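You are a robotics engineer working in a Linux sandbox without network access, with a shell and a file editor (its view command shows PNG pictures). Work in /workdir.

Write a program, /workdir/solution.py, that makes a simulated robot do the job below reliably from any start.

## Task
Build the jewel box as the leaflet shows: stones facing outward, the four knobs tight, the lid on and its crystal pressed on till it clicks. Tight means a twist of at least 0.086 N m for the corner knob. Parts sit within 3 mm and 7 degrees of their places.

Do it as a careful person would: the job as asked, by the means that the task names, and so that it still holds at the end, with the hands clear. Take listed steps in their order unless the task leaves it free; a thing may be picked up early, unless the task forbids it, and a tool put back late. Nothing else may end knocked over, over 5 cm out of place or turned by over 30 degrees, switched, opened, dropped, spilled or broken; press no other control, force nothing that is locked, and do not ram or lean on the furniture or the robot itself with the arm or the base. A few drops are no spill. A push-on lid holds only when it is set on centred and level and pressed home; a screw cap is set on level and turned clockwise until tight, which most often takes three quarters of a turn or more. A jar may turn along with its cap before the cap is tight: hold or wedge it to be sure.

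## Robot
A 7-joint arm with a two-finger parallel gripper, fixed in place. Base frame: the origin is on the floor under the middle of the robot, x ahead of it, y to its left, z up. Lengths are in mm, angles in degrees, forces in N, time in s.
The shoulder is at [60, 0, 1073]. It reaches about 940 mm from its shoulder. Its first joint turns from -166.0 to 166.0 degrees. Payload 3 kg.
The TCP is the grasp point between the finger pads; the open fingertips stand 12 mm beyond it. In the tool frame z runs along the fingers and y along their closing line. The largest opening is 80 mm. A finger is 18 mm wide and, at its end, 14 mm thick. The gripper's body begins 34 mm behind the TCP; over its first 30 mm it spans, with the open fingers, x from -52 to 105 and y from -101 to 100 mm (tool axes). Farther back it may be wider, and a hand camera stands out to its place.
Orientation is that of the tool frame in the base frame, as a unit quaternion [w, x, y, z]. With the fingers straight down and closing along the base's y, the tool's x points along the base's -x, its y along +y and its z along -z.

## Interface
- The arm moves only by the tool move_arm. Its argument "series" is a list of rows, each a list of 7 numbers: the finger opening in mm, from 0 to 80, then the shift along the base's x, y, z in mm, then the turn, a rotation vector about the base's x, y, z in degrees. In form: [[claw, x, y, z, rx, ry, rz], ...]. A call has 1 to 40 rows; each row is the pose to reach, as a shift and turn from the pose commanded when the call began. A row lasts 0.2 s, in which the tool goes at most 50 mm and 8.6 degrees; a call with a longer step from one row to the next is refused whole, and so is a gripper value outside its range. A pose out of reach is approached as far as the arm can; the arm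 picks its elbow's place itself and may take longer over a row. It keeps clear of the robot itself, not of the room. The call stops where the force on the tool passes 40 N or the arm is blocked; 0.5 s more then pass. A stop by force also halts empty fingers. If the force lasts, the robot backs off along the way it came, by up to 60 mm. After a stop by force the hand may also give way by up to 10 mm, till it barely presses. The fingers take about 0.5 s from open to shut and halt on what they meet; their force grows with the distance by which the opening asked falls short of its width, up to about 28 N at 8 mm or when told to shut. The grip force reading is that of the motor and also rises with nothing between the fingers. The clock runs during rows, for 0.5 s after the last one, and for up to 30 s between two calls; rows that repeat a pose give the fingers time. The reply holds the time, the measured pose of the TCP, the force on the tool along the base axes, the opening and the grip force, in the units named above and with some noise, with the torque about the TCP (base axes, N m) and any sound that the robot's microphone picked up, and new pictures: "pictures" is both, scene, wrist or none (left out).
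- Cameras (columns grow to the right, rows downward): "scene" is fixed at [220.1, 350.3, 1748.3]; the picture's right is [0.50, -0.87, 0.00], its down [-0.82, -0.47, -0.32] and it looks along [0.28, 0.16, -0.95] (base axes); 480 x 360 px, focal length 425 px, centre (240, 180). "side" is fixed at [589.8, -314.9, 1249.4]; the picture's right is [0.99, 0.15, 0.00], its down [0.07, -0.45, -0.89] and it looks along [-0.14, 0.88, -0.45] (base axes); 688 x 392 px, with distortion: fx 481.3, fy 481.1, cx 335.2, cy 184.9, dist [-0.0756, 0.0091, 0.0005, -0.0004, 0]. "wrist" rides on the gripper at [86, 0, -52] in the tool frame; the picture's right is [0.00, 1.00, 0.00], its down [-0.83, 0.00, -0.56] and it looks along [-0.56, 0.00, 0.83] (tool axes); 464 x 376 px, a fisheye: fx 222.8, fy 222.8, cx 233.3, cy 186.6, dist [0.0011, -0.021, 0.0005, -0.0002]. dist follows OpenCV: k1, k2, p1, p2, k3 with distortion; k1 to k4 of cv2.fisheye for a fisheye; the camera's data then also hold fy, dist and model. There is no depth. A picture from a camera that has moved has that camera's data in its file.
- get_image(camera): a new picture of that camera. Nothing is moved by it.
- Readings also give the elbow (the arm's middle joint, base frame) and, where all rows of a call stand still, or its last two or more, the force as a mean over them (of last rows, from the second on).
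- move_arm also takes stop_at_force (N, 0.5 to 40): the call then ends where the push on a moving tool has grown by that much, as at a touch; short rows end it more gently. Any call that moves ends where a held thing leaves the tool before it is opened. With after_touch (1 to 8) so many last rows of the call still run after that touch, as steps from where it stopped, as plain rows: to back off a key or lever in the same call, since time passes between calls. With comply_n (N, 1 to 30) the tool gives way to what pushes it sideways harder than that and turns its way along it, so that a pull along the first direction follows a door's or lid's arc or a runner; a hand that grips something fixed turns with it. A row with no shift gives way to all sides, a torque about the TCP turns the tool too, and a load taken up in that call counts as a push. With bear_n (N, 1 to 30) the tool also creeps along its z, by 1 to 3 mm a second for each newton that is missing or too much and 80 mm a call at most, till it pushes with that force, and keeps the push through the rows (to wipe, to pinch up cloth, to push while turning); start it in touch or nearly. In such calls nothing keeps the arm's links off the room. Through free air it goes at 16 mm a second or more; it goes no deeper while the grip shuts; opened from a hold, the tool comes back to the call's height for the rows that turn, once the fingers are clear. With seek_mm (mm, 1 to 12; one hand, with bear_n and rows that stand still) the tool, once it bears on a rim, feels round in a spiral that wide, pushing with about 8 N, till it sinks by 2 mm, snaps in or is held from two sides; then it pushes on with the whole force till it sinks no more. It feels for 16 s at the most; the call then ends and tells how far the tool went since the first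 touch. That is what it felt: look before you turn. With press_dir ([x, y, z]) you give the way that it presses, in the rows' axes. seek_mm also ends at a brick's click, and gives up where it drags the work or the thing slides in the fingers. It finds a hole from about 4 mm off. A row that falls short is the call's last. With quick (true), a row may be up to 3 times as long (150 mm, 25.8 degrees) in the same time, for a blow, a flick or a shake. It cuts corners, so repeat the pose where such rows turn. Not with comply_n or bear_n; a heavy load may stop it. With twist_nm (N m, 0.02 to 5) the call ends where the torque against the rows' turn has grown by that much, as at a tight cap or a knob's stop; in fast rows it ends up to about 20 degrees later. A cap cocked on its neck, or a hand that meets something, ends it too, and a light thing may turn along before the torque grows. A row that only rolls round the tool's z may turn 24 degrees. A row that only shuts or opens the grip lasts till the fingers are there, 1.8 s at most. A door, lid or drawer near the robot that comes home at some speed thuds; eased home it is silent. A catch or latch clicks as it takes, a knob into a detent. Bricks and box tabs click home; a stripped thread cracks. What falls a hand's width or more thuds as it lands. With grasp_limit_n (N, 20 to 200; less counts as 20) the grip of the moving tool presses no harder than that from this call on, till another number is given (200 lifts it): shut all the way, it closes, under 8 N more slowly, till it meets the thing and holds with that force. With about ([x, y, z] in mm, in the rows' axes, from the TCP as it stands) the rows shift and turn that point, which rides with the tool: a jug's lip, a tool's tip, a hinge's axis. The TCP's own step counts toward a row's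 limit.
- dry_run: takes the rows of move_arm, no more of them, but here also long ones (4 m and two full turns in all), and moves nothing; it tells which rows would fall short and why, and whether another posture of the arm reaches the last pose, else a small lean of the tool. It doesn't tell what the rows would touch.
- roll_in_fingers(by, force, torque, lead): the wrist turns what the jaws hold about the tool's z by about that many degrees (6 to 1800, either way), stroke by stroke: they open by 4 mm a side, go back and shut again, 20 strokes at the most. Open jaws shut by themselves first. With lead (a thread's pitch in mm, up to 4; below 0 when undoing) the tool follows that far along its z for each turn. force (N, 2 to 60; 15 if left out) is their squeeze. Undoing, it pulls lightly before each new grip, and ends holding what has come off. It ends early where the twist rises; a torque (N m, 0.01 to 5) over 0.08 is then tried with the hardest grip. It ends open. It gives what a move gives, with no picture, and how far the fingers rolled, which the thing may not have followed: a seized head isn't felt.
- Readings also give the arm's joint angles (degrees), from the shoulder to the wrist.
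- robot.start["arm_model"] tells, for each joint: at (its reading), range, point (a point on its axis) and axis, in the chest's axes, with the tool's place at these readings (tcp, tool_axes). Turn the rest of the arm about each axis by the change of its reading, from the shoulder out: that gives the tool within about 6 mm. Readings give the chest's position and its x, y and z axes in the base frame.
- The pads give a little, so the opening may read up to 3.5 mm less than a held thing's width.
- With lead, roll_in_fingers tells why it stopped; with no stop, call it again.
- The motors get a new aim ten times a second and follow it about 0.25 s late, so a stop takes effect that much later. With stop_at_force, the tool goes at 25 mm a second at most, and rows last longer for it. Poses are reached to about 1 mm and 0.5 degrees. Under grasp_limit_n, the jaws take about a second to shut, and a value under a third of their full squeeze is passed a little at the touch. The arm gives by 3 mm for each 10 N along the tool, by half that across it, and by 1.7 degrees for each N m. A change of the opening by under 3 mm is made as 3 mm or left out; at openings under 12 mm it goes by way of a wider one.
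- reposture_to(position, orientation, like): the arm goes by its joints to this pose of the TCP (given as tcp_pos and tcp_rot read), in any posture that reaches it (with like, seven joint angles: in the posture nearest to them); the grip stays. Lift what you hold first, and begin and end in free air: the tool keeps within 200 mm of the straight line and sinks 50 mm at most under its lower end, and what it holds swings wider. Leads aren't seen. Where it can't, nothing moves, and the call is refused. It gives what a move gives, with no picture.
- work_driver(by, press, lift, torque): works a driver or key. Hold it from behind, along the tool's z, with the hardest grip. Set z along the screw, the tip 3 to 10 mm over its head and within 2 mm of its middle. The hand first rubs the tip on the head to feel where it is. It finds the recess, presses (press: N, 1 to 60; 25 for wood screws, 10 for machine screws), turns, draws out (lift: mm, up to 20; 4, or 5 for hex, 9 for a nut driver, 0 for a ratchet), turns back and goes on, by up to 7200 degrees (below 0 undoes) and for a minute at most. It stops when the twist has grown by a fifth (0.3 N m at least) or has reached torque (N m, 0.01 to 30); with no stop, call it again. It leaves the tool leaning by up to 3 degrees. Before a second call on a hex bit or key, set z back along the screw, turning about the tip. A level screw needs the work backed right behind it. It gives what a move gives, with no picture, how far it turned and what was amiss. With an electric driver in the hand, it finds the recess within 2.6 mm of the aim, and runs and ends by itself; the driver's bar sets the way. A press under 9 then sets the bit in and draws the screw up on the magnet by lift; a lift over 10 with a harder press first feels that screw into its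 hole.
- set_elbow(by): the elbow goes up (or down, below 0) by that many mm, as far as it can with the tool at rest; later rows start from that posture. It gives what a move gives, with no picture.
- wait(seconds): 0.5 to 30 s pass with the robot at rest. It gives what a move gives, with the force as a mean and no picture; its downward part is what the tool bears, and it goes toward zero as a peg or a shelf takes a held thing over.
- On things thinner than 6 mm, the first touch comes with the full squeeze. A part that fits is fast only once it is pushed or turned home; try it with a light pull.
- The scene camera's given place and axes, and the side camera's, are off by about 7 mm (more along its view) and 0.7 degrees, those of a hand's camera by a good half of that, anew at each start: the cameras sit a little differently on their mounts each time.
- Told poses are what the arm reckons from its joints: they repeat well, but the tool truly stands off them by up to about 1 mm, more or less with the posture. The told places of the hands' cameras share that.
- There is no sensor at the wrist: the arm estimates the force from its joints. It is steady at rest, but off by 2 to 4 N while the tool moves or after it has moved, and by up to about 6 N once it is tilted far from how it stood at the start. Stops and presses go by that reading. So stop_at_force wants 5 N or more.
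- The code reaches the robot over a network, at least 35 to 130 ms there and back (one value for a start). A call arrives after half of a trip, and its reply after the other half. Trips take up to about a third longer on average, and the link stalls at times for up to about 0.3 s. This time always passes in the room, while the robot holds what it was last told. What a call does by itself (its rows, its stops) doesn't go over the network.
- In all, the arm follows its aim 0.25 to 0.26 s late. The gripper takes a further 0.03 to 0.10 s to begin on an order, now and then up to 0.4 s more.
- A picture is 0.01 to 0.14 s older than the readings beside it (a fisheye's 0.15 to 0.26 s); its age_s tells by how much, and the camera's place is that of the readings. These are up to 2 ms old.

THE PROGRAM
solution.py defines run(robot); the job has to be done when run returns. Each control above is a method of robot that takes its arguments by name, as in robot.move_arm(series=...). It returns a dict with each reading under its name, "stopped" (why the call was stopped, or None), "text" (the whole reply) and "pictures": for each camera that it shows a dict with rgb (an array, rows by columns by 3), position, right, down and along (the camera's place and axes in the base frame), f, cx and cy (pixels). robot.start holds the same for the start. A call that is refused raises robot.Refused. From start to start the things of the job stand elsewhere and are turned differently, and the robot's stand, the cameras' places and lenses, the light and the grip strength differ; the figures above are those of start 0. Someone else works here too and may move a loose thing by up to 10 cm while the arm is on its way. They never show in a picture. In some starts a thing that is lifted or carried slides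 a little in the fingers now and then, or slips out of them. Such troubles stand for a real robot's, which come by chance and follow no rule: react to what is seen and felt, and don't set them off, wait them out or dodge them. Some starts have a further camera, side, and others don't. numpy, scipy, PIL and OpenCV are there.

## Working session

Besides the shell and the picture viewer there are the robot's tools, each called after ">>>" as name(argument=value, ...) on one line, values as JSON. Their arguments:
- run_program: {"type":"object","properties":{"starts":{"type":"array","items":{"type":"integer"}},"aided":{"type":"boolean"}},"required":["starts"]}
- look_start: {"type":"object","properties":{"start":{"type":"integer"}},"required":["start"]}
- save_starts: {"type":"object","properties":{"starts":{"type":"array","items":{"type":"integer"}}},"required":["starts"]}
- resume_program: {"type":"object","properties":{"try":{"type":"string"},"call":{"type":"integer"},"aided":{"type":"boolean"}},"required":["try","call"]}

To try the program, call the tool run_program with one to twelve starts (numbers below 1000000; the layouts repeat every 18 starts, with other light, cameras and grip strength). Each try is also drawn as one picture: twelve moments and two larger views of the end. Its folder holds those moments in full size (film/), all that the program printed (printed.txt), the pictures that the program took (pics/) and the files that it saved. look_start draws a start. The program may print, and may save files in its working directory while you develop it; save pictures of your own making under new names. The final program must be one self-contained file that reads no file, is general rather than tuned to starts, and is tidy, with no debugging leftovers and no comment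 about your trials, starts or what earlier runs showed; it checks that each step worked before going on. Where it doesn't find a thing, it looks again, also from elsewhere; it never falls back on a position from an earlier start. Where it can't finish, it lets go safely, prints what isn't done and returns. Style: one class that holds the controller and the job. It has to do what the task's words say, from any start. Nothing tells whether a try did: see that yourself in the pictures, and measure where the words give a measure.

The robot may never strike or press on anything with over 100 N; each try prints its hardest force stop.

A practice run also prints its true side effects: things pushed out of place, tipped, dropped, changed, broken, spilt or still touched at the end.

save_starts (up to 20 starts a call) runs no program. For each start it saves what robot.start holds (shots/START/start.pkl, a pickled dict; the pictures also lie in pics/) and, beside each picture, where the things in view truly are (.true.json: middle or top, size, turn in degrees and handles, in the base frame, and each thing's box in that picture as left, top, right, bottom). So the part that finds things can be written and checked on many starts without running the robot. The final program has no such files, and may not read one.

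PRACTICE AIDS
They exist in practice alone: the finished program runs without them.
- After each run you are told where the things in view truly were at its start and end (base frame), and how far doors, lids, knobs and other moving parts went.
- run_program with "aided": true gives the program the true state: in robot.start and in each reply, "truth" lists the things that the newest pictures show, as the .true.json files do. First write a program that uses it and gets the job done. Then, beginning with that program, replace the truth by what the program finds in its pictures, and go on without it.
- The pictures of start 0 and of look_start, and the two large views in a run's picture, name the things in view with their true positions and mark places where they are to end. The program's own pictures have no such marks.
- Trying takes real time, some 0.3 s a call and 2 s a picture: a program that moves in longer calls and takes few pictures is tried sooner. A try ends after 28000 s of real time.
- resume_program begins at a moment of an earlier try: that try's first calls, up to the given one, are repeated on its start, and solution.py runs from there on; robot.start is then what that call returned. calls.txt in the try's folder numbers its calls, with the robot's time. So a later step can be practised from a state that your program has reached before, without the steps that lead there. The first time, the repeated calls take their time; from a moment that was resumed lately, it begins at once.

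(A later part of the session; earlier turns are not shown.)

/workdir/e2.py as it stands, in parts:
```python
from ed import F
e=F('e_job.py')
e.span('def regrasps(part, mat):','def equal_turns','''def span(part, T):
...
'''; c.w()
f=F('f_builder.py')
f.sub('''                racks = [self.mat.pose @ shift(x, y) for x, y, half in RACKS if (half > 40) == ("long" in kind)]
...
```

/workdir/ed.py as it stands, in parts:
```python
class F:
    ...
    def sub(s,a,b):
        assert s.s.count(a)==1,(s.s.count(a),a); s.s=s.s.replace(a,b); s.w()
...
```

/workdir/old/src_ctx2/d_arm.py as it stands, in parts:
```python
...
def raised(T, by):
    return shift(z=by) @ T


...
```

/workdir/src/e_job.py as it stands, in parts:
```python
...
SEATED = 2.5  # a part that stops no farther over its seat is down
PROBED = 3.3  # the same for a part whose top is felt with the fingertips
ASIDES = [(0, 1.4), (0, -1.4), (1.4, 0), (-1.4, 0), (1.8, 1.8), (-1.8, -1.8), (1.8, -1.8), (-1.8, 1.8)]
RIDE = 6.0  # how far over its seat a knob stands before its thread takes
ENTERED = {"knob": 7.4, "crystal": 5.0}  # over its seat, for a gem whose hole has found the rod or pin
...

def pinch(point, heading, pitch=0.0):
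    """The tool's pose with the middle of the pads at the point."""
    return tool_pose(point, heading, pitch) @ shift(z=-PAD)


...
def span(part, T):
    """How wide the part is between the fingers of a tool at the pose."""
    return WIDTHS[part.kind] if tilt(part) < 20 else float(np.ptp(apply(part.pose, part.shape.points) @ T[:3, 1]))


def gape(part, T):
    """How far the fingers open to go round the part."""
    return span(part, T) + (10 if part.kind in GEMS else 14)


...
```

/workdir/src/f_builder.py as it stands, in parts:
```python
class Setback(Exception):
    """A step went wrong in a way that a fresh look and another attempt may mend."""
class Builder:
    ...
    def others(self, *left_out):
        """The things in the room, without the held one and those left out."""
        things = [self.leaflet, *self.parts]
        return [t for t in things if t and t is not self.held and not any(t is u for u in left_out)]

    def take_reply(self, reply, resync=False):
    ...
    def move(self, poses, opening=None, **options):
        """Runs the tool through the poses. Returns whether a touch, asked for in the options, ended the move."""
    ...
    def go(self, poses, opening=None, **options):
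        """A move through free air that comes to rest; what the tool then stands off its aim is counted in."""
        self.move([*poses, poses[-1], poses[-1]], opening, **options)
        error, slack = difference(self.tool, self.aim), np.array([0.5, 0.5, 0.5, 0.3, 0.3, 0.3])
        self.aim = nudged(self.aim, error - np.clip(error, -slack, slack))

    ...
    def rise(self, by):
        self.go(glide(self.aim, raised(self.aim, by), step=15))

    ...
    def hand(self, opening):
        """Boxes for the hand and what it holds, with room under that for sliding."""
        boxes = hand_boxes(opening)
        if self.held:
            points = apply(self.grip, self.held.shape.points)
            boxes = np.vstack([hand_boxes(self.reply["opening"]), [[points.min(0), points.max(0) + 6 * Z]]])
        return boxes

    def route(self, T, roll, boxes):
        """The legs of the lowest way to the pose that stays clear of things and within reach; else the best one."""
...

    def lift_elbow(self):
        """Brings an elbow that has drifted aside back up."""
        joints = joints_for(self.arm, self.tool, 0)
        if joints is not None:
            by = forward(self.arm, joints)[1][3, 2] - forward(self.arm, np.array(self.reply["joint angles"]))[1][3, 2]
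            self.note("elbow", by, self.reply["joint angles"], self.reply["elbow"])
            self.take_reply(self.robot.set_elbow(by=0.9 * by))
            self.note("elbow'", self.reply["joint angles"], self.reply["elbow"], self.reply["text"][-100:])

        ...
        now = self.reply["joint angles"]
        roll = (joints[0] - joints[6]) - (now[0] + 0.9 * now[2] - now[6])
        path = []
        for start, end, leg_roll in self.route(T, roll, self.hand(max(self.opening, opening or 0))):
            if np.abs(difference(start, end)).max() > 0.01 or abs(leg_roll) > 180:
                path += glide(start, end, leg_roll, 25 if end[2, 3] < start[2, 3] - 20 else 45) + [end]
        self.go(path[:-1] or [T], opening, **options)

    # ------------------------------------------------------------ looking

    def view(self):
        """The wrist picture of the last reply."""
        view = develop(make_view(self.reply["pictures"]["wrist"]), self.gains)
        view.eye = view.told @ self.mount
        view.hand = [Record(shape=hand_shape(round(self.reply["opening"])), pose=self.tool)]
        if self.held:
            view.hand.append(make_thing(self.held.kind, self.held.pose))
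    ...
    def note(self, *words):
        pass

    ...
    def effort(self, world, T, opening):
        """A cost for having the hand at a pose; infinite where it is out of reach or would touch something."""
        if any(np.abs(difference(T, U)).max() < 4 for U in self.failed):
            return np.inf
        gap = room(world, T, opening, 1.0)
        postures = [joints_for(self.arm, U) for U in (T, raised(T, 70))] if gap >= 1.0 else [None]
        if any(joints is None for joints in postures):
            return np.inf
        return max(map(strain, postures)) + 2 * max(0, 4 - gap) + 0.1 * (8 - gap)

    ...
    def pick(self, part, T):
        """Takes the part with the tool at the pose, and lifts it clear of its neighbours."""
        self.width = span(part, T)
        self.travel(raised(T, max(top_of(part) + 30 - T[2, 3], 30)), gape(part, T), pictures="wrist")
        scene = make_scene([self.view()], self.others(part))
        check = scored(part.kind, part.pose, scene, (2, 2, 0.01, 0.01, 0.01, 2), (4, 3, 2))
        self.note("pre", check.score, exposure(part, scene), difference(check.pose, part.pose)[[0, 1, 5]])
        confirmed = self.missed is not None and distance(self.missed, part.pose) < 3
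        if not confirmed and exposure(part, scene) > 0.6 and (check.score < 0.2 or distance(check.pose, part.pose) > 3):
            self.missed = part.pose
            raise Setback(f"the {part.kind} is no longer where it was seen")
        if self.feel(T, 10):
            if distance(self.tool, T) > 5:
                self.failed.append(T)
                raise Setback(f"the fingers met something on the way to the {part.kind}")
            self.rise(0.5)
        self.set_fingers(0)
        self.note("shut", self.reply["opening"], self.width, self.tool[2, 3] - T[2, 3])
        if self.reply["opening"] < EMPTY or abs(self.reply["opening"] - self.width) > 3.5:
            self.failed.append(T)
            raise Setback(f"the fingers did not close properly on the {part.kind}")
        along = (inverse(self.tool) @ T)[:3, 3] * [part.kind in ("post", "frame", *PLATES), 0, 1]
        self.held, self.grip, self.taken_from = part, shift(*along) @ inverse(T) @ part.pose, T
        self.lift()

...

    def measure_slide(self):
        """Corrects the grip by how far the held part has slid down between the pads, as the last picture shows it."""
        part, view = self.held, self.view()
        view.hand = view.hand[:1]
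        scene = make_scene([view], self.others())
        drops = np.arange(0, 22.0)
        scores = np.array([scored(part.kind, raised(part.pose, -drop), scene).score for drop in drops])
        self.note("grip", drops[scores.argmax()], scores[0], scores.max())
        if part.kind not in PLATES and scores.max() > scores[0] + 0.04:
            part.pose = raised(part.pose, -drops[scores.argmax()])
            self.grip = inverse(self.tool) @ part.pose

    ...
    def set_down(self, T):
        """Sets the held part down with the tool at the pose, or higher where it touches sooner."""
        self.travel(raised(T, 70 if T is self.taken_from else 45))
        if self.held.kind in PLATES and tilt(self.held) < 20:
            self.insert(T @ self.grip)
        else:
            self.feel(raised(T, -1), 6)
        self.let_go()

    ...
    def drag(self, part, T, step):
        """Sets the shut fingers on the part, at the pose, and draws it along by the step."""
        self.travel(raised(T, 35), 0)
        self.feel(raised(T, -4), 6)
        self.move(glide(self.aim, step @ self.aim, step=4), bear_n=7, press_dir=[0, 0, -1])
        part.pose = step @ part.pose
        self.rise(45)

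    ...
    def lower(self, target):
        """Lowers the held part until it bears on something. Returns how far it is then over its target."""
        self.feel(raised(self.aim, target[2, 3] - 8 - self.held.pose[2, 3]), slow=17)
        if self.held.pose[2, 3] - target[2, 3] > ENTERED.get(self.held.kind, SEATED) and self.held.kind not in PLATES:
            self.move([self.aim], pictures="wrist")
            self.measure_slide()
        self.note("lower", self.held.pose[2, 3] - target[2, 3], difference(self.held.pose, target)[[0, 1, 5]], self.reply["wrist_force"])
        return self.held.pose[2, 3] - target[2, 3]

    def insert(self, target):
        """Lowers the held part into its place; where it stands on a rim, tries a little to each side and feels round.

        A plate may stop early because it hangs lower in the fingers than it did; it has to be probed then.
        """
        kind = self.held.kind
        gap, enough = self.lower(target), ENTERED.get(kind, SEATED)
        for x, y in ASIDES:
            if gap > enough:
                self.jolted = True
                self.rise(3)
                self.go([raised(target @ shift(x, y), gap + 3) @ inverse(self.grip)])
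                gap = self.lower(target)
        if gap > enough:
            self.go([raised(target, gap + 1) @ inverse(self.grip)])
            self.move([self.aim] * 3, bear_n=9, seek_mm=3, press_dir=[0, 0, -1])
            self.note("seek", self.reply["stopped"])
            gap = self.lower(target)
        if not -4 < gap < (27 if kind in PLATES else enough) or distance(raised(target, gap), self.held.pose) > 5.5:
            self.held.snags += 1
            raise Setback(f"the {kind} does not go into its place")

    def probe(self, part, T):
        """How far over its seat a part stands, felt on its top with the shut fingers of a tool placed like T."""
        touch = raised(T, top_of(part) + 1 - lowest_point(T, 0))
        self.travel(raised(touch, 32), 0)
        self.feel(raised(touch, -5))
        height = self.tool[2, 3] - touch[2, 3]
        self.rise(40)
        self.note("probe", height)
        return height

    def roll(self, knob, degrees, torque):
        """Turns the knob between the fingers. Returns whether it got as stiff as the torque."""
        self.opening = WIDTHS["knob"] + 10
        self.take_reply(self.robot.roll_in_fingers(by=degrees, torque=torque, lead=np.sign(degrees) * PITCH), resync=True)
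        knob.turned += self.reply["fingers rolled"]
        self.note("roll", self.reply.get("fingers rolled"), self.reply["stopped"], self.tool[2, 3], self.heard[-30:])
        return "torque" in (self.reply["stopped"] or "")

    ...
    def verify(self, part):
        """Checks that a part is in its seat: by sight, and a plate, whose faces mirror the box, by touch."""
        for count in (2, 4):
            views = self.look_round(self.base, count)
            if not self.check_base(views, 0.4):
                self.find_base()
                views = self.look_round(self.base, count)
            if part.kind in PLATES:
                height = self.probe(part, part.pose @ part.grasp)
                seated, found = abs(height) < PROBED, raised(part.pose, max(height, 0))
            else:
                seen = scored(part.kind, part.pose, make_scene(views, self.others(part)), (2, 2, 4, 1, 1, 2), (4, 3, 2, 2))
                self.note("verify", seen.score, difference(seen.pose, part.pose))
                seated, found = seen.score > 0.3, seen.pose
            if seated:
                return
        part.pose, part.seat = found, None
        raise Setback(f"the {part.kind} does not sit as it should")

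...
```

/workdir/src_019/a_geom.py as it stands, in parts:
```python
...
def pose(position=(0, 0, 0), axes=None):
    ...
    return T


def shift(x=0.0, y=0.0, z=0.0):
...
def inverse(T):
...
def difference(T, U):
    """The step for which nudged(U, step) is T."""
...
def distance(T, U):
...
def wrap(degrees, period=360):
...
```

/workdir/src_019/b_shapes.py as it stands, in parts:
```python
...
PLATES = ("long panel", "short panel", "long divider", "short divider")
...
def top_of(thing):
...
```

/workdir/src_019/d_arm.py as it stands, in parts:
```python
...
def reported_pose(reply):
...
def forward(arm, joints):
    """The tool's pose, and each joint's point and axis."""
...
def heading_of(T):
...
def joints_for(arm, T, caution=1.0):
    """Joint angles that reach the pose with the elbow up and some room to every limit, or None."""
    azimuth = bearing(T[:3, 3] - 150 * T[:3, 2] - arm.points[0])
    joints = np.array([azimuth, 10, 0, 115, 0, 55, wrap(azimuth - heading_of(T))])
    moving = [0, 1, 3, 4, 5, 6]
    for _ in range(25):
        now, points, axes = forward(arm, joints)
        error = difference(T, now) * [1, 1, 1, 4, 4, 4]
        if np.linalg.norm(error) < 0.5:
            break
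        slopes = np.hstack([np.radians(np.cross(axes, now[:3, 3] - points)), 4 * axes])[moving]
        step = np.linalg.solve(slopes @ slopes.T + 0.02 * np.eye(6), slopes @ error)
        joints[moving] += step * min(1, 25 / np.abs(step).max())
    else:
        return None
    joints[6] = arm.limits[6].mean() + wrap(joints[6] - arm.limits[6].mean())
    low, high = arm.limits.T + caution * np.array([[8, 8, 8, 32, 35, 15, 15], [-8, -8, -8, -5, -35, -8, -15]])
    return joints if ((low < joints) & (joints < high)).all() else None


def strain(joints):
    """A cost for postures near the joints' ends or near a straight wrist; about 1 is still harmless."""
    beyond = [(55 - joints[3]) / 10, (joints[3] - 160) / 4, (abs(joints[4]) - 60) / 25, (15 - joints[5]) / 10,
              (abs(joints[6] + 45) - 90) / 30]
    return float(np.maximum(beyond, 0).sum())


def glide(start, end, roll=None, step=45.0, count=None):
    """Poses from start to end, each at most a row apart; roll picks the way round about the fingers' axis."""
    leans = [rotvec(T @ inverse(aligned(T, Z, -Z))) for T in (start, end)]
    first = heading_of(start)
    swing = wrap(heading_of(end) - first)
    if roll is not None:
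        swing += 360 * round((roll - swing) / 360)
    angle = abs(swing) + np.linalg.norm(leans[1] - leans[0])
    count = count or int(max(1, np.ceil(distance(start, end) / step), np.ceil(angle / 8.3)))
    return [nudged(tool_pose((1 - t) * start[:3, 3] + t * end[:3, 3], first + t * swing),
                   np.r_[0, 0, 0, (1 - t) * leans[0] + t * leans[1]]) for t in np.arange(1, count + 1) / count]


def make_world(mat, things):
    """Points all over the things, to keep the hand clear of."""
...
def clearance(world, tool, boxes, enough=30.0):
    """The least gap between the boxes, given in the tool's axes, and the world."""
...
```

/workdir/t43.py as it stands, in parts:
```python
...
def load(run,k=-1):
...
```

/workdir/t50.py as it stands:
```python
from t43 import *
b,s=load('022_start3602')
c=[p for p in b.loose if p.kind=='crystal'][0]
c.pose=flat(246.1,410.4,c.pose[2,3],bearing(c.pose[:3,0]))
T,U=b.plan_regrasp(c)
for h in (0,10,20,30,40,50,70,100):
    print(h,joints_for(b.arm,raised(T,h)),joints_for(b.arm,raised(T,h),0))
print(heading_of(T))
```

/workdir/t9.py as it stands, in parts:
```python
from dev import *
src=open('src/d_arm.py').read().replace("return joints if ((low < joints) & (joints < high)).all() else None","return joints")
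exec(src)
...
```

```bash
cd /workdir; cat > t51.py <<'E'
import glob,re,collections,numpy as np
D=collections.defaultdict(list)
for f in glob.glob('runs/01[89]_start*/out.txt')+glob.glob('runs/02*_start*/out.txt'):
    k=None
    for l in open(f):
        w=l.replace('[',' ').replace(']',' ').split()
        if len(w)>2 and w[1]=='==': k=l.split('== ')[1].split(':')[0]
        if len(w)==9 and w[1]=='verify':
            v=list(map(float,w[2:]))
            if v[0]>0.3: D[k].append(v)
np.set_printoptions(precision=2,suppress=True,linewidth=150)
for k,v in D.items():
    v=np.array(v); print(k,len(v)); print('  min',v.min(0)); print('  max',v.max(0)); print('  mean',v.mean(0),'sd',v.std(0))
E
python t51.py; sed -n 1,219p src/c_vision.py
```

```text
post 112
  min [ 0.43 -1.8  -1.6   0.5  -0.7  -1.   -2.7 ]
  max [0.91 1.1  0.9  2.1  0.8  1.3  3.8 ]
  mean [ 0.68 -0.09 -0.02  1.35  0.06  0.07  0.  ] sd [0.11 0.53 0.41 0.31 0.23 0.36 1.04]
frame 24
  min [ 0.8 -0.8 -0.8  0.5 -0.5 -0.4 -0.3]
  max [0.92 0.6  1.1  1.5  0.2  0.2  0.3 ]
  mean [ 0.87 -0.05  0.15  1.1  -0.11 -0.07 -0.09] sd [0.03 0.41 0.49 0.21 0.17 0.15 0.14]
knob 96
  min [ 0.37 -1.8  -2.1  -0.6  -0.2  -0.3  -0.4 ]
  max [0.84 1.3  2.5  2.9  0.3  0.3  0.8 ]
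  mean [ 0.69 -0.18 -0.25  1.16  0.04  0.    0.01] sd [0.09 0.6  0.77 0.75 0.11 0.12 0.24]
lid 23
  min [ 0.7 -0.4 -1.  -0.6 -0.5 -0.8 -0.6]
  max [0.87 1.2  0.9  0.8  0.3  0.3  0.4 ]
  mean [ 0.79  0.1   0.1   0.33 -0.13 -0.24 -0.08] sd [0.04 0.38 0.44 0.31 0.21 0.31 0.22]
crystal 21
  min [ 0.71 -0.5  -0.4   0.   -0.3  -0.3  -0.7 ]
  max [0.91 1.5  1.1  1.2  0.2  0.2  1.1 ]
  mean [ 0.84  0.42  0.56  0.51 -0.01 -0.01  0.16] sd [0.06 0.48 0.42 0.27 0.12 0.13 0.51]


# ---------------------------------------------------------------- pictures

def ramp(value, low, high):
    return np.clip((value - low) / (high - low), 0, 1)


def colour_maps(rgb):
    """How much each pixel of a white-balanced picture looks like each material, from 0 to 1."""
    hue, sat, val = cv2.split(cv2.cvtColor(cv2.GaussianBlur(rgb, (0, 0), 0.7), cv2.COLOR_RGB2HSV))

    def near(centre, width, fade):
        return ramp(np.abs(wrap(hue - centre)), width + fade, width)

    lit = ramp(val, 0.03, 0.07)
    faded_pink = near(320, 25, 10) * ramp(sat, 0.1, 0.22) * ramp(val, 0.8, 0.95)
    purple = near(268, 30, 15) * ramp(sat, 0.1, 0.27) * lit * (1 - faded_pink)
    return np.dstack([
        near(45, 13, 10) * ramp(sat, 0.36, 0.55) * lit,
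        near(183, 22, 14) * ramp(sat, 0.17, 0.36) * lit,
        np.maximum(near(335, 20, 12) * ramp(sat, 0.18, 0.35) * lit, faded_pink),
        cv2.morphologyEx(purple, cv2.MORPH_CLOSE, cv2.getStructuringElement(cv2.MORPH_ELLIPSE, (9, 9))),
        ramp(sat, 0.3, 0.18) * ramp(val, 0.25, 0.45),
        near(130, 45, 25) * ramp(sat, 0.04, 0.09) * ramp(sat, 0.45, 0.3) * ramp(val, 0.6, 0.45)]).astype(np.float32)


def make_view(picture):
    """A picture with its camera: told is the camera's reported pose and eye the corrected one."""
    axes = Rotation.from_matrix(np.column_stack([picture[k] for k in ("right", "down", "along")])).as_matrix()
    raw = np.asarray(picture["rgb"], np.float32) / 255
    view = Record(told=pose(picture["position"], axes), eye=pose(picture["position"], axes), raw=raw, hand=[],
                  size=raw.shape[1::-1], focal=np.array([picture["f"], picture.get("fy", picture["f"])]),
                  centre=np.array([picture["cx"], picture["cy"]]), model=picture.get("model"), dist=picture.get("dist"))
    view.lit = in_picture(view, np.dstack(np.meshgrid(*map(np.arange, view.size))))
    return view


def develop(view, gains):
    rgb = np.minimum(view.raw * np.float32(gains / np.min(gains)), 1)
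    view.rgb, view.maps = cv2.GaussianBlur(rgb, (0, 0), 0.6), colour_maps(rgb)
    return view


def project(view, points):
    local = (points - view.eye[:3, 3]) @ view.eye[:3, :3]
    off = np.maximum(np.hypot(local[..., 0], local[..., 1]), 1e-9)
    if view.model == "fisheye":
        theta = np.minimum(np.arctan2(off, local[..., 2]), 1.6)
        radius = theta * np.polyval([*view.dist[::-1], 1], theta ** 2)
    else:
        radius = off / np.maximum(local[..., 2], 1e-3)
    return local[..., :2] * (radius / off)[..., None] * view.focal + view.centre


def in_picture(view, pixels, border=4):
    inside = (pixels > border).all(-1) & (pixels < np.array(view.size) - 1 - border).all(-1)
    if view.model == "fisheye":
        inside &= np.linalg.norm(pixels - view.centre, axis=-1) < 228 - border
    return inside


@functools.lru_cache
def sight_lines(size, focal, centre, dist):
    """The direction that each pixel of the fisheye sees, in the camera's axes."""
    off = (np.dstack(np.meshgrid(*map(np.arange, size))) - centre) / focal
    theta = np.linspace(0, 1.6, 400)
    theta = np.interp(np.linalg.norm(off, axis=2), theta * np.polyval([*dist[::-1], 1], theta ** 2), theta)
    return np.dstack([unit(off) * np.sin(theta)[..., None], np.cos(theta)]).astype(np.float32)


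def render(view, things):
    """For each pixel, the distance to the nearest of the things and that thing's colour there."""
    rays = sight_lines(view.size, tuple(view.focal), tuple(view.centre), tuple(view.dist))
    depth, colour = np.full(rays.shape[:2], np.inf, np.float32), np.full(rays.shape[:2], -1, np.int8)
    for thing in things:
        camera = inverse(thing.pose) @ view.eye
        for body in thing.shape.solids:
            pixels = project(view, apply(thing.pose, body.wire))
            (left, top), (right, bottom) = np.clip([pixels.min(0) - 1, pixels.max(0) + 2], 0, view.size).astype(int)
            window = np.s_[top:bottom, left:right]
            rate = rays[window] @ (body.planes[:, :3] @ camera[:3, :3]).T.astype(np.float32) + 1e-9
            cross = -(body.planes @ camera[:, 3]).astype(np.float32) / rate
            enter, leave = np.where(rate < 0, cross, 0).max(2), np.where(rate > 0, cross, np.inf).min(2)
            nearer = (enter < leave) & (enter < depth[window])
            depth[window][nearer], colour[window][nearer] = enter[nearer], body.colour
    return depth, colour


def sample(image, pixels):
    flat_pixels = np.clip(pixels, -9, 9999).reshape(-1, 2).astype(np.float32)
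    count = len(flat_pixels)
    grid = np.resize(flat_pixels, (count // 1024 + 1, 1024, 2))
    values = cv2.remap(image, grid, None, cv2.INTER_LINEAR, borderMode=cv2.BORDER_REPLICATE)
    return values.reshape(-1, *image.shape[2:])[:count].reshape(*pixels.shape[:-1], *image.shape[2:])


def hidden(view, points, things):
    """Which points are covered by the hand or by one of the things."""
    eye = view.eye[:3, 3]
    covered = np.zeros(len(points), bool)
    sight = points - eye
    length = np.linalg.norm(sight, axis=1)
    for thing in [*things, *view.hand]:
        to_thing = apply(thing.pose, thing.shape.middle) - eye
        nearest = np.clip(sight @ to_thing / length ** 2, 0, 1)[:, None] * sight
        close = np.flatnonzero(~covered & (np.linalg.norm(nearest - to_thing, axis=1) < thing.shape.radius))
        if len(close):
            back = inverse(thing.pose)
            local, local_eye = apply(back, points[close]), apply(back, eye)
            for body in thing.shape.solids:
                covered[close] |= blocks(body, local, local_eye)
    return covered


def visible_edges(view, thing, others):
    """The shape's edge points that this view should show, with the outward direction in the picture."""
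    form, axes = thing.shape, thing.pose[:3, :3]
    at, n1, n2 = apply(thing.pose, form.at), form.n1 @ axes.T, form.n2 @ axes.T
    to_eye = unit(view.eye[:3, 3] - at)
    face1, face2 = (n1 * to_eye).sum(1), (n2 * to_eye).sum(1)
    outline = (face1 > 0) != (face2 > 0)
    crease = (np.minimum(face1, face2) > 0.15) & ((n1 * n2).sum(1) < 0.5)
    keep = np.flatnonzero((outline | crease) & in_picture(view, project(view, at)))
    keep = keep[~hidden(view, at[keep], [thing, *others])]
    at = at[keep]
    pixels = project(view, at)
    slopes = np.stack([project(view, at + 0.1 * e) - pixels for e in (X, Y, Z)], -1) * 10
    tangent = np.einsum("nij,nj->ni", slopes, form.along[keep] @ axes.T)
    normal = unit(tangent[:, ::-1] * [1, -1])
    slope = np.einsum("ni,nij->nj", normal, slopes)
    sign = np.where((slope * (n1 + n2)[keep]).sum(1) < 0, -1, 1)[:, None]
    return Record(at=at, pixels=pixels, normal=normal * sign, slope=slope * sign, outline=outline[keep],
                  colours=form.colours[keep])


def find_edges(view, edges, reach):
    """For each expected edge point: how many pixels further out the picture shows it, and how clearly."""
    steps = np.arange(-reach - 3, reach + 3.01, 0.5)
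    line = edges.pixels[:, None] + edges.normal[:, None] * steps[:, None]
    rgb = sample(view.rgb, line)
    change = np.linalg.norm(rgb[:, 7:-3] - rgb[:, 3:-7], axis=2)
    own = np.zeros(line.shape[:2], np.float32)
    for colour in np.unique(edges.colours):
        rows = edges.colours == colour
        own[rows] = sample(np.ascontiguousarray(view.maps[..., colour]), line[rows])
    inner, outer = own[:, :-10], own[:, 10:]
    contrast = change / (change + 0.3 * np.linalg.norm(rgb[:, 5:-5], axis=2) + 0.03)
    fitting = np.where(edges.outline[:, None], (0.15 + inner) * (1.3 - outer), 0.1 + 0.6 * np.minimum(inner, outer))
    offsets = steps[6:-6]
    peak = (change[:, 1:-1] >= change[:, :-2]) & (change[:, 1:-1] >= change[:, 2:])
    score = (contrast * fitting)[:, 1:-1] * peak
    best = (score * np.exp(-0.5 * (offsets / reach) ** 2)).argmax(1)
    rows = np.arange(len(best))
    a, b, c = (change[rows, best + k] for k in range(3))
    fine = np.clip(0.25 * (a - c) / np.minimum(a - 2 * b + c, -1e-6), -0.25, 0.25)
    return offsets[best] + fine, np.minimum(score[rows, best] / 0.4, 1)


def edge_equations(view, thing, others, reach):
    """Edge points, the pixels that each moves per mm, the misses in pixels and their weights."""
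    edges = visible_edges(view, thing, others)
    if not len(edges.at):
        return edges.at, edges.slope, np.zeros(0), np.zeros(0)
    miss, clarity = find_edges(view, edges, reach)
    return edges.at, edges.slope, miss, clarity / (1 + (miss / (0.35 * reach)) ** 2)


def motion_rows(at, slope, centre):
    return np.hstack([slope, np.radians(np.cross(at - centre, slope))])


def fit(thing, views, others, freedom, reaches=(6, 4, 3, 2, 2, 2), axes=np.eye(3)):
    """Moves the thing's pose onto the edges in the views. Returns the share of its edges that were found.

    freedom is how far the pose may be expected to go along and about the axes.
    """
    first = thing.pose
    both = np.kron(np.eye(2), axes)
    prior = both @ np.diag(1 / np.square(freedom)) @ both.T
    quality = 0.0
    for reach in reaches:
        normal, right = prior.copy(), -prior @ difference(thing.pose, first)
        found = total = 0
        for view in views:
            at, slope, miss, weight = edge_equations(view, thing, others, reach)
            rows = motion_rows(at, slope, thing.pose[:3, 3])
            normal += rows.T @ (rows * weight[:, None])
            right += rows.T @ (weight * miss)
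            found, total = found + weight.sum(), total + len(weight)
        thing.pose = nudged(thing.pose, np.linalg.solve(normal, right))
        quality = found / max(total, 15 * len(views))
    return quality


def fit_mount(mount, things, views, others=(), reaches=(32, 28, 24, 20, 16, 12, 10, 8, 6, 4, 3, 2, 2, 2, 2)):
    """Fits the camera's true place on its told one, together with things that stand level in all views."""
    size = 6 + 6 * len(things)
    prior = np.diag(1 / np.square([4, 4, 6, 0.6, 0.6, 0.6] + [30, 30, 30, 0.02, 0.02, 30] * len(things)))
    for reach in reaches:
        normal, right = prior.copy(), np.zeros(size)
        right[:6] = -prior[:6, :6] @ difference(mount, np.eye(4))
        for view in views:
            view.eye = view.told @ mount
            for k, thing in enumerate(things):
                rest = [t for t in (*things, *others) if t is not thing]
                at, slope, miss, weight = edge_equations(view, thing, rest, reach)
                rows = np.zeros((len(at), size))
                rows[:, :6] = -motion_rows(at, slope, view.eye[:3, 3]) @ np.kron(np.eye(2), view.told[:3, :3])
                rows[:, 6 + 6 * k:12 + 6 * k] = motion_rows(at, slope, thing.pose[:3, 3])
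                normal += rows.T @ (rows * weight[:, None])
                right += rows.T @ (weight * miss)
        step = np.linalg.solve(normal, right)
        mount = nudged(mount, step[:6])
        for k, thing in enumerate(things):
            thing.pose = nudged(thing.pose, step[6 + 6 * k:12 + 6 * k])
    for view in views:
        view.eye = view.told @ mount
    return mount
```

```bash
cd /workdir; cp -r src src_022; cat ed.py; cat > p1.py <<'E'
from ed import *
d=F('d_arm.py')
d.sub('''    moving = [0, 1, 3, 4, 5, 6]
    for _ in range(25):
''','''    for trial in range(30):
''')
d.sub('''        slopes = np.hstack([np.radians(np.cross(axes, now[:3, 3] - points)), 4 * axes])[moving]
        step = np.linalg.solve(slopes @ slopes.T + 0.02 * np.eye(6), slopes @ error)
''','''        moving = [0, 1, 3, 4, 5, 6] if trial < 15 else list(range(7))  # round a straight wrist, the elbow has to give
        slopes = np.hstack([np.radians(np.cross(axes, now[:3, 3] - points)), 4 * axes])[moving]
        step = np.linalg.solve(slopes @ slopes.T + 0.02 * np.eye(len(moving)), slopes @ error)
''')
d.sub('''(15 - joints[5]) / 10,
              (abs(joints[6] + 45) - 90) / 30]''','''(15 - joints[5]) / 10,
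              (5 - joints[5]) / 4, (abs(joints[6] + 45) - 90) / 30]''')
f=F('f_builder.py')
f.span('    def lift_elbow(self):','    # ------------------------------------------------------------ looking','''    def mend_posture(self):
        """Brings an elbow that has drifted aside back up, with the hand raised as far as its swing asks."""
        world, boxes = make_world(self.mat, self.others()), self.hand(self.opening)
        for _ in range(5):
            now, joints = np.array(self.reply["joint angles"]), joints_for(self.arm, self.aim, 0)
            if joints is None or abs(now[2] - joints[2]) < min(12 + abs(now[1]), 30):
                return
            swing = [forward(self.arm, now + share * (joints - now))[0] for share in np.linspace(0, 1, 12)]
            if min(clearance(world, U, boxes) for U in swing) > 25:
                self.note("elbow", now, joints, max(distance(U, self.aim) for U in swing))
                quaternion = np.roll(Rotation.from_matrix(self.aim[:3, :3]).as_quat(), 1)
                self.take_reply(self.robot.reposture_to(position=self.aim[:3, 3].tolist(), orientation=quaternion.tolist(),
                                                        like=joints.tolist()), resync=True)
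                self.note("elbow'", self.reply["joint angles"], self.reply["tcp_pos"], self.reply["stopped"])
                return
            self.rise(35)

    def travel(self, T, opening=None, **options):
        """Goes from free air to free air, as directly as the things in between allow."""
        self.failed.append(T)
        joints = joints_for(self.arm, T)
        if joints is None:
            raise Setback("the place is out of reach")
        self.mend_posture()
        now = self.reply["joint angles"]
        roll = (joints[0] + 0.9 * joints[2] - joints[6]) - (now[0] + 0.9 * now[2] - now[6])
        path = []
        for start, end, leg_roll in self.route(T, roll, self.hand(max(self.opening, opening or 0))):
            if np.abs(difference(start, end)).max() > 0.01 or abs(leg_roll) > 180:
                path += glide(start, end, leg_roll, 25 if end[2, 3] < start[2, 3] - 20 else 45) + [end]
        self.go(path[:-1] or [T], opening, **options)
        self.failed.pop()

    def hover(self, T, height, opening=None, **options):
        """Travels to that height over the pose, or higher where the way down gets narrow before it."""
        world, boxes = make_world(self.mat, self.others()), self.hand(self.opening if opening is None else opening)
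        narrow = [rise + 10 for rise in np.arange(height, 110, 10) if clearance(world, raised(T, rise), boxes, 8) < 6]
        self.travel(raised(T, max([height, *narrow])), opening, **options)

''')
f.sub('''        if any(np.abs(difference(T, U)).max() < 4 for U in self.failed):''','''        if any(np.abs(np.delete(difference(T, U), 2)).max() < 4 for U in self.failed):''')
f.sub('''self.travel(raised(T, max(top_of(part) + 30 - T[2, 3], 30)), gape(part, T), pictures="wrist")''','''self.hover(T, max(top_of(part) + 30 - T[2, 3], 30), gape(part, T), pictures="wrist")''')
f.sub('''self.travel(raised(T, 70 if T is self.taken_from else 45))''','''self.hover(T, 70 if T is self.taken_from else 45)''')
f.sub('''        self.travel(raised(T, 35), 0)
''','''        self.hover(T, 35, 0)
''')
f.sub('''    def measure_slide(self):
        """Corrects the grip by how far the held part has slid down between the pads, as the last picture shows it."""''','''    def measure_slide(self, least=1, most=21):
        """Corrects the grip by how far the held part has slid down between the pads, as the last picture shows it."""''')
f.sub('''drops = np.arange(0, 22.0)''','''drops = np.r_[0, np.arange(least, most + 0.5)]''')
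f.sub('''        if self.held.pose[2, 3] - target[2, 3] > ENTERED.get(self.held.kind, SEATED) and self.held.kind not in PLATES:
            self.move([self.aim], pictures="wrist")
            self.measure_slide()
''','''        gap = self.held.pose[2, 3] - target[2, 3]
        if gap > ENTERED.get(self.held.kind, 5) and self.held.kind not in PLATES:
            self.move([self.aim], pictures="wrist")
            self.measure_slide(6, min(gap + 1, 21))
''')
f.span('''        kind = self.held.kind
        gap, enough = self.lower(target)''','''    def probe(self''','''        kind = self.held.kind
        gap = self.lower(target)
        for x, y in ASIDES:
            if not landed(kind, gap):
                self.jolted = True
                self.rise(3)
                self.go([raised(target @ shift(x, y), gap + 3) @ inverse(self.grip)])
                gap = self.lower(target)
        if not landed(kind, gap):
            self.go([raised(target, gap + 1) @ inverse(self.grip)])
            self.move([self.aim] * 3, bear_n=9, seek_mm=3, press_dir=[0, 0, -1])
            self.note("seek", self.reply["stopped"])
            gap = self.lower(target)
        down = landed(kind, gap) or kind in PLATES and gap < SLID[0]
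        if not down or gap < -4 or distance(raised(target, gap), self.held.pose) > 5.5:
            self.held.snags += 1
            raise Setback(f"the {kind} does not go into its place")

''')
f.sub('''        """Lowers the held part into its place; where it stands on a rim, tries a little to each side and feels round.

        A plate may stop early because it hangs lower in the fingers than it did; it has to be probed then.
        """''','''        """Lowers the held part into its place; where it stands on a rim, tries a little to each side and feels round."""''')
f.sub('''        return "torque" in (self.reply["stopped"] or "")''','''        if "nothing" in (self.reply["stopped"] or ""):
            knob.seat = None
            raise Setback("the knob has come off its rod")
        return "torque" in (self.reply["stopped"] or "")''')
f.sub('''                seated, found = seen.score > 0.3, seen.pose
''','''                on_rim = part.kind == "lid" and seen.pose[2, 3] > part.pose[2, 3] + 1.7
                seated, found = seen.score > 0.3 and not on_rim, seen.pose
''')
e=F('e_job.py')
e.sub('''ASIDES = [''','''SLID = (8.5, 27.0)  # a plate that stops this far over its seat most likely hangs lower in the fingers than it did
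ASIDES = [''')
e.sub('''def pinch(point''','''def landed(kind, gap):
    """Whether a part that stops that far over its seat may be let go."""
    return gap <= ENTERED.get(kind, SEATED) or kind in PLATES and SLID[0] < gap < SLID[1]


def pinch(point''')
E
python p1.py; sh mk.sh x5.py; python t50.py; grep -n "gap < SLID\|landed" src/*.py
```

```text
class F:
    def __init__(s,p): s.p='/workdir/src/'+p; s.s=open(s.p).read()
    def sub(s,a,b):
        assert s.s.count(a)==1,(s.s.count(a),a); s.s=s.s.replace(a,b); s.w()
    def span(s,a,b,new):
        i=s.s.index(a); j=s.s.index(b,i) if b else len(s.s); s.s=s.s[:i]+new+s.s[j:]; s.w()
    def w(s): open(s.p,'w').write(s.s)
0 [ 56.86  25.73   0.   140.42 -81.85   5.04 102.32] [ 56.86  25.73   0.   140.42 -81.85   5.04 102.32]
10 [ 57.06  23.73   0.   142.02 -77.24   5.16  97.89] [ 57.06  23.73   0.   142.02 -77.24   5.16  97.89]
20 [ 57.34  21.71   0.   143.61 -72.43   5.35  93.34] [ 57.34  21.71   0.   143.61 -72.43   5.35  93.34]
30 [ 57.71  19.66   0.   145.13 -67.51   5.61  88.76] [ 57.71  19.66   0.   145.13 -67.51   5.61  88.76]
40 [ 58.19  17.61   0.   146.63 -62.52   5.96  84.2 ] [ 58.19  17.61   0.   146.63 -62.52   5.96  84.2 ]
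50 [ 58.77  15.56   0.   148.   -57.32   6.45  79.53] [ 58.77  15.56   0.   148.   -57.32   6.45  79.53]
70 [ 60.17  11.46   0.   150.37 -47.03   7.85  70.51] [ 60.17  11.46   0.   150.37 -47.03   7.85  70.51]
100 [ 62.33   5.52   0.   152.72 -34.26  11.07  59.63] [ 62.33   5.52   0.   152.72 -34.26  11.07  59.63]
35.78732975322131
src/e_job.py:34:def landed(kind, gap):
src/e_job.py:36:    return gap <= ENTERED.get(kind, SEATED) or kind in PLATES and SLID[0] < gap < SLID[1]
src/f_builder.py:627:            if not landed(kind, gap):
src/f_builder.py:632:        if not landed(kind, gap):
src/f_builder.py:637:        down = landed(kind, gap) or kind in PLATES and gap < SLID[0]
```

```bash
cd /workdir; cat > p1.py <<'E'
from ed import *
d=F('d_arm.py')
d.sub('''def glide(start''','''def winding(joints):
    """Roughly the tool's heading, with the whole turns that the joints have made."""
    return joints[0] + np.cos(np.radians(joints[1])) * joints[2] - np.cos(np.radians(joints[5])) * joints[4] - joints[6]


def glide(start''')
f=F('f_builder.py')
f.sub('''        now = self.reply["joint angles"]
        roll = (joints[0] + 0.9 * joints[2] - joints[6]) - (now[0] + 0.9 * now[2] - now[6])
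        path = []
''','''        roll, path = winding(joints) - winding(self.reply["joint angles"]), []
''')
f.sub('''        kind = self.held.kind
        gap = self.lower(target)
        for x, y in ASIDES:
            if not landed(kind, gap):''','''        part, gap = self.held, self.lower(target)
        for x, y in ASIDES:
            if not landed(part, gap):''')
f.sub('''        if not landed(kind, gap):
            self.go(''','''        if not landed(part, gap):
            self.go(''')
f.sub('''        down = landed(kind, gap) or kind in PLATES and gap < SLID[0]
        if not down or gap < -4 or distance(raised(target, gap), self.held.pose) > 5.5:
            self.held.snags += 1
            raise Setback(f"the {kind} does not go into its place")''','''        down = landed(part, gap) or part.kind in PLATES and gap < SLID[1]
        if not down or gap < -4 or distance(raised(target, gap), part.pose) > 5.5:
            part.snags += 1
            raise Setback(f"the {part.kind} does not go into its place")''')
f.sub('''        part.pose, part.seat = found, None
''','''        part.pose, part.seat, part.snags = found, None, part.snags + 1
''')
e=F('e_job.py')
e.sub('''def landed(kind, gap):
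    """Whether a part that stops that far over its seat may be let go."""
    return gap <= ENTERED.get(kind, SEATED) or kind in PLATES and SLID[0] < gap < SLID[1]''','''def landed(part, gap):
    """Whether a part that stops that far over its seat may be let go without further trying."""
    return gap <= ENTERED.get(part.kind, SEATED) or part.kind in PLATES and not part.snags and SLID[0] < gap < SLID[1]''')
E
python p1.py; sh mk.sh x6.py; cat x6.py; cat > t52.py <<'E'
from t43 import *
import glob,re
# winding vs heading on logged poses
b,s=load('022_start3602')
errs=[]
for r in ('022_start3602','022_start3605','022_start3608'):
    for l in pickle.load(open(f'runs/{r}/log.pkl','rb')):
        T=reported_pose(dict(tcp_pos=l['p'],tcp_rot=l['q'])); j=np.array(l['j'])
        if abs(j[2])<35: errs.append(wrap(winding(j)-heading_of(T)))
print(len(errs),np.percentile(np.abs(errs),[50,90,99,100]))
E
python t52.py; cp runs/022_start3611/states.pkl resume.pkl
```

```text
class Quick(Debug):
    def tighten(self, knob):
        knob.fast=True; self.rise(50); knob.seat=raised(knob.seat,0.9); knob.pose=raised(knob.pose,5)
def run(robot):
    b=Quick(robot)
    try: b.resume(); b.build()
    except Exception: traceback.print_exc(file=OUT); print('CRASH')
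    b.finish()
517 [ 0.09  0.56  3.94 15.07]
```

>>> resume_program(try="022_start3611", call=74)

```text
start 3611: the program ran to its end; ended at 998 s after 285 calls; force stops 0; side effects: none; picture: runs/023_start3611/film.png
truly, at the start (base frame, mm): marble base middle [368.0, 435.0, 791.0], turned -43.0 degrees; corner post middle [511.0, 100.0, 776.0], turned -63.0 degrees; corner post middle [477.0, 184.0, 776.0], turned 105.0 degrees; corner post middle [312.0, 581.0, 776.0], turned 163.0 degrees; corner post middle [434.0, 90.0, 776.0], turned 144.0 degrees; long panel middle [132.0, 424.0, 776.0], turned -43.0 degrees; short panel middle [94.0, 582.0, 776.0], turned -43.0 degrees; long panel middle [193.0, 490.0, 776.0], turned -43.0 degrees; short panel middle [156.0, 648.0, 776.0], turned -43.0 degrees; long divider middle [255.0, 555.0, 770.0], turned -43.0 degrees; short divider middle [33.0, 516.0, 770.0], turned -43.0 degrees; jewel box lid middle [174.0, 313.0, 761.0], turned 50.0 degrees; top frame middle [579.0, 239.0, 763.0], turned -43.0 degrees; corner knob middle [367.0, 239.0, 758.0], turned -88.0 degrees; corner knob middle [240.0, 283.0, 758.0], turned -4.0 degrees; corner knob middle [567.0, 122.0, 758.0], turned -89.0 degrees
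truly, at the end (base frame, mm): marble base middle [368.0, 436.0, 791.0], turned -43.0 degrees; corner post middle [381.0, 368.0, 793.0], turned 48.0 degrees; corner post middle [355.0, 504.0, 793.0], turned -133.0 degrees; corner post middle [437.0, 429.0, 793.0], turned 137.0 degrees; corner post middle [298.0, 444.0, 793.0], turned -43.0 degrees; long panel middle [395.0, 467.0, 793.0], turned 137.0 degrees; short panel middle [326.0, 474.0, 793.0], turned -133.0 degrees; long panel middle [340.0, 406.0, 793.0], turned -42.0 degrees; short panel middle [409.0, 399.0, 793.0], turned 47.0 degrees; long divider middle [367.0, 436.0, 787.0], turned -43.0 degrees; short divider middle [367.0, 436.0, 787.0], turned -133.0 degrees; jewel box lid middle [369.0, 437.0, 836.0], turned -43.0 degrees; top frame middle [369.0, 436.0, 824.0], turned -43.0 degrees; corner knob middle [437.0, 428.0, 841.0], turned 125.0 degrees; corner knob middle [299.0, 444.0, 841.0], turned -60.0 degrees; corner knob middle [381.0, 368.0, 841.0], turned -147.0 degrees
The jewel box is built.
time 997.7 957
```

```bash
cd /workdir; grep -E 'elbow|!!|SETB' runs/023_start3611/out.txt | cut -c1-170; grep -c . runs/023_start3611/out.txt; grep -B1 -A1 reposture runs/023_start3611/calls.txt | head -12
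```

```text
 224 elbow [159.6 -64.7 -99.  124.5 -73.   69.3 -85.6] [  54.7   15.6    0.   130.8   -0.    33.6 -129.9] 292.57 
 228 elbow' [  57.4   15.7   -2.6  130.8    1.2   33.5 -131. ] [368.5 435.8 873.6] None 
 232 elbow [ 40.3   8.7 -26.5 145.    8.3  27.6 -60.9] [ 12.5   7.8   0.  145.1   0.   27.1 -54.9] 2.36 
 234 elbow' [ 13.6   7.8  -1.  145.1   0.2  27.2 -55.1] [509.9 100.3 863.3] None 
 288 elbow [  29.2   19.7   43.7  135.   -25.5   33.2 -156.9] [  74.8   13.8    0.   136.     0.    30.2 -175. ] 15.74 
 290 elbow' [  72.1   13.8    2.7  136.    -0.9   30.3 -174.3] [192.3 489.6 862.6] None 
 322 elbow [ 95.7  15.2 -40.7 130.   15.3  39.5   9.1] [ 54.8  11.4   0.  130.4  -0.   38.1  20.1] 10.51 
 324 elbow' [ 53.5  11.4   1.3 130.3  -0.6  38.5  20.6] [368.2 435.7 908.7] None 
 335 elbow [ 53.6   4.4  26.  151.   -5.   25.  -51.5] [ 80.4   4.    0.  151.    0.   25.  -54.9] 1.09 
 336 elbow' [ 76.6   4.    3.7 151.   -0.9  25.  -54.4] [131.9 423.9 862.8] None 
 409 elbow [  46.2   38.4   40.7  100.5  -30.5   52.7 -156.9] [  81.5   30.5    0.   101.9    0.    47.6 -175. ] 25.15 
 411 elbow' [  81.4   30.4    0.1  102.    -0.2   47.6 -174.8] [156.9 651.4 899. ] None 
 445 elbow [107.6  19.2 -52.7 129.5  23.5  41.1   3.6] [ 54.8  11.5   0.  130.4  -0.   38.1  20.1] 22.12 
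 447 elbow' [ 54.2  11.5   0.6 130.4  -0.2  38.   19.9] [368.4 435.7 908.4] None 
 461 elbow [  51.3   28.8   35.7  119.2  -26.4   39.9 -157.2] [  86.6   23.3    0.   120.4    0.    36.3 -175. ] 15.54 
 463 elbow' [  86.6   23.4    0.   120.3    0.4   36.5 -175.3] [ 94.  581.6 862.9] None 
 471 elbow [128.   31.3 -41.9 118.9  32.   41.2  43.5] [ 86.7  23.3   0.  120.4  -0.   36.3  65.1] 23.61 
 473 elbow' [ 86.6  23.4   0.1 120.3   0.   36.2  65. ] [ 94.  581.9 862.5] None 
 526 elbow [  26.1   30.5   46.2  117.6  -31.5   44.7 -154. ] [  70.7   21.4    0.   119.     0.    39.6 -175. ] 27.65 
 528 elbow' [  72.4   21.5   -1.7  118.8    1.    39.7 -175.5] [254.2 556.  886.9] None 
 560 elbow [100.3  16.6 -45.4 129.7  18.7  40.1   6.9] [ 54.8  11.5   0.  130.4  -0.   38.1  20.1] 14.08 
 562 elbow' [ 53.5  11.6   1.2 130.3  -0.5  38.1  20.3] [368.4 435.9 907.9] None 
 574 elbow [ 60.9  19.3  30.5 133.7 -18.8  30.9 -41.4] [ 93.   16.4   0.  134.2   0.   29.3 -54.9] 7.54 
 576 elbow' [ 90.   16.5   2.9 134.1  -1.9  29.4 -53.8] [ 32.7 516.3 851.8] None 
 648 elbow [ 67.2  29.9 -42.4 121.5  31.5  40.   44. ] [ 24.8  22.    0.  123.   -0.   35.   65.1] 23.17 
 650 elbow' [ 24.9  22.1  -0.1 122.7   0.1  35.5  65.1] [578.1 239.3 861. ] None 
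 661 elbow [-11.7  25.   33.1 129.5 -25.5  32.2 -96. ] [  23.1   20.5    0.   130.7    0.1   28.9 -113.9] 12.38 
 663 elbow' [  23.7   20.4   -0.5  130.8    0.    28.8 -113.5] [549.8 209.6 836.3] None 
 741 elbow [  28.6   -1.    15.   168.6    1.6   12.4 -176.1] [  43.2   -1.     0.   168.6    0.1   12.4 -175. ] 0.25 
 742 elbow' [  28.6   -1.1   15.   168.6    1.6   12.4 -176.1] [298.4 224.6 826. ] None 
 746 elbow [ 24.9  -1.   18.8 168.6   1.7  12.3 -56.5] [ 43.2  -1.    0.  168.7   0.   12.3 -54.9] 0.39 
 747 elbow' [ 24.9  -1.   18.8 168.6   1.7  12.3 -56.5] [298.9 224.7 825.8] None 
 751 elbow [ 20.9  -1.1  22.9 168.6   0.5  12.4  65.4] [ 43.2  -1.    0.  168.6  -0.1  12.4  65.4] 0.87 
 754 elbow' [ 20.9  -1.1  22.9 168.6   0.5  12.4  65.3] [298.4 225.2 826.3] None 
 763 elbow [ 13.1  -3.   31.9 168.6   6.   14.1  -6.2] [ 43.2  -2.8   0.  168.8  -0.1  14.   -1.8] 0.76 
 765 elbow' [ 37.5  -2.8   6.  168.6   0.7  14.2  -2.6] [299.6 224.9 833.3] None 
 799 elbow [  35.4   -0.5   22.5  167.3   -0.3   13.3 -174.6] [  57.8   -0.6    0.   167.3    0.1   13.3 -175. ] 0.91 
 800 elbow' [  35.4   -0.5   22.5  167.2   -0.3   13.3 -174.6] [239.  284.1 827.6] None 
 804 elbow [ 33.1  -0.7  25.1 167.5   1.2  12.9 -56. ] [ 57.8  -0.6   0.  167.4   0.   13.2 -54.9] 0.28 
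 806 elbow' [ 33.1  -0.7  25.1 167.5   1.2  12.9 -56. ] [238.5 283.9 828. ] None 
 810 elbow [ 30.8  -0.7  27.6 167.5   2.2  12.9  63.6] [ 57.8  -0.6   0.  167.3  -0.   13.2  65.1] 0.61 
 813 elbow' [ 30.8  -0.7  27.6 167.5   2.2  12.9  63.5] [238.7 284.2 828. ] None 
 821 elbow [ 20.8  -2.2  38.2 167.3   4.   14.6  11.2] [ 57.7  -1.9   0.  167.5  -0.1  14.4  14. ] 0.74 
 823 elbow' [ 53.4  -1.9   4.5 167.5   0.3  14.1  13.6] [239.7 284.2 833.3] None 
 860 elbow [ 58.1  27.9 -41.4 131.2  35.1  32.1  40.9] [ 13.7  20.3   0.  133.1  -0.1  26.7  65.1] 21.00 
 864 elbow' [ 14.   20.4  -0.3 133.    0.5  26.7  64.5] [566.5 123.2 827.4] None 
 900 elbow [   4.8   15.6   50.2  129.3  -18.2   42.2 -117. ] [  54.8    9.8    0.   129.9    0.    40.2 -130. ] 16.14 
 902 elbow' [  51.8   10.     3.1  129.7   -0.8   40.5 -129.4] [367.4 437.4 923.2] None 
 905 elbow [ 54.4  -3.1  16.6 168.2   2.3  14.6 -56.6] [ 70.1  -2.8   0.  168.1  -0.   14.7 -55. ] 0.55 
 906 elbow' [ 65.2  -2.7   5.2 168.    1.5  14.7 -56.4] [173.2 312.9 835.2] None 
 918 elbow [ 51.1  -2.9  20.3 167.9   3.4  14.7  63. ] [ 70.2  -2.7   0.  167.9  -0.1  14.8  65.2] 0.96 
 920 elbow' [ 63.4  -2.7   7.2 167.9   0.9  14.7  64.7] [172.7 313.9 835.5] None 
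 960 elbow [ 37.4   8.6 -27.2 154.2  12.1  18.7 -63.5] [  7.6   7.3   0.  154.4   0.   18.2 -54.9] 3.07 
 961 elbow' [  8.3   7.5  -0.6 154.4   1.   18.2 -55.8] [465.1  53.9 829.4] None 
 985 !! None snap [368.8 437.6 857.3] [-5.2 -6.3 29.4] [ 39.   18.8  15.2 130.3  -9.3  31.7  29.1] [] 
200
74 224.2 s move_arm
75 228.0 s reposture_to
76 232.0 s move_arm
77 233.7 s reposture_to
78 237.7 s move_arm
--
96 287.9 s move_arm
97 290.2 s reposture_to
98 294.0 s move_arm
--
111 322.3 s move_arm
112 324.3 s reposture_to
```

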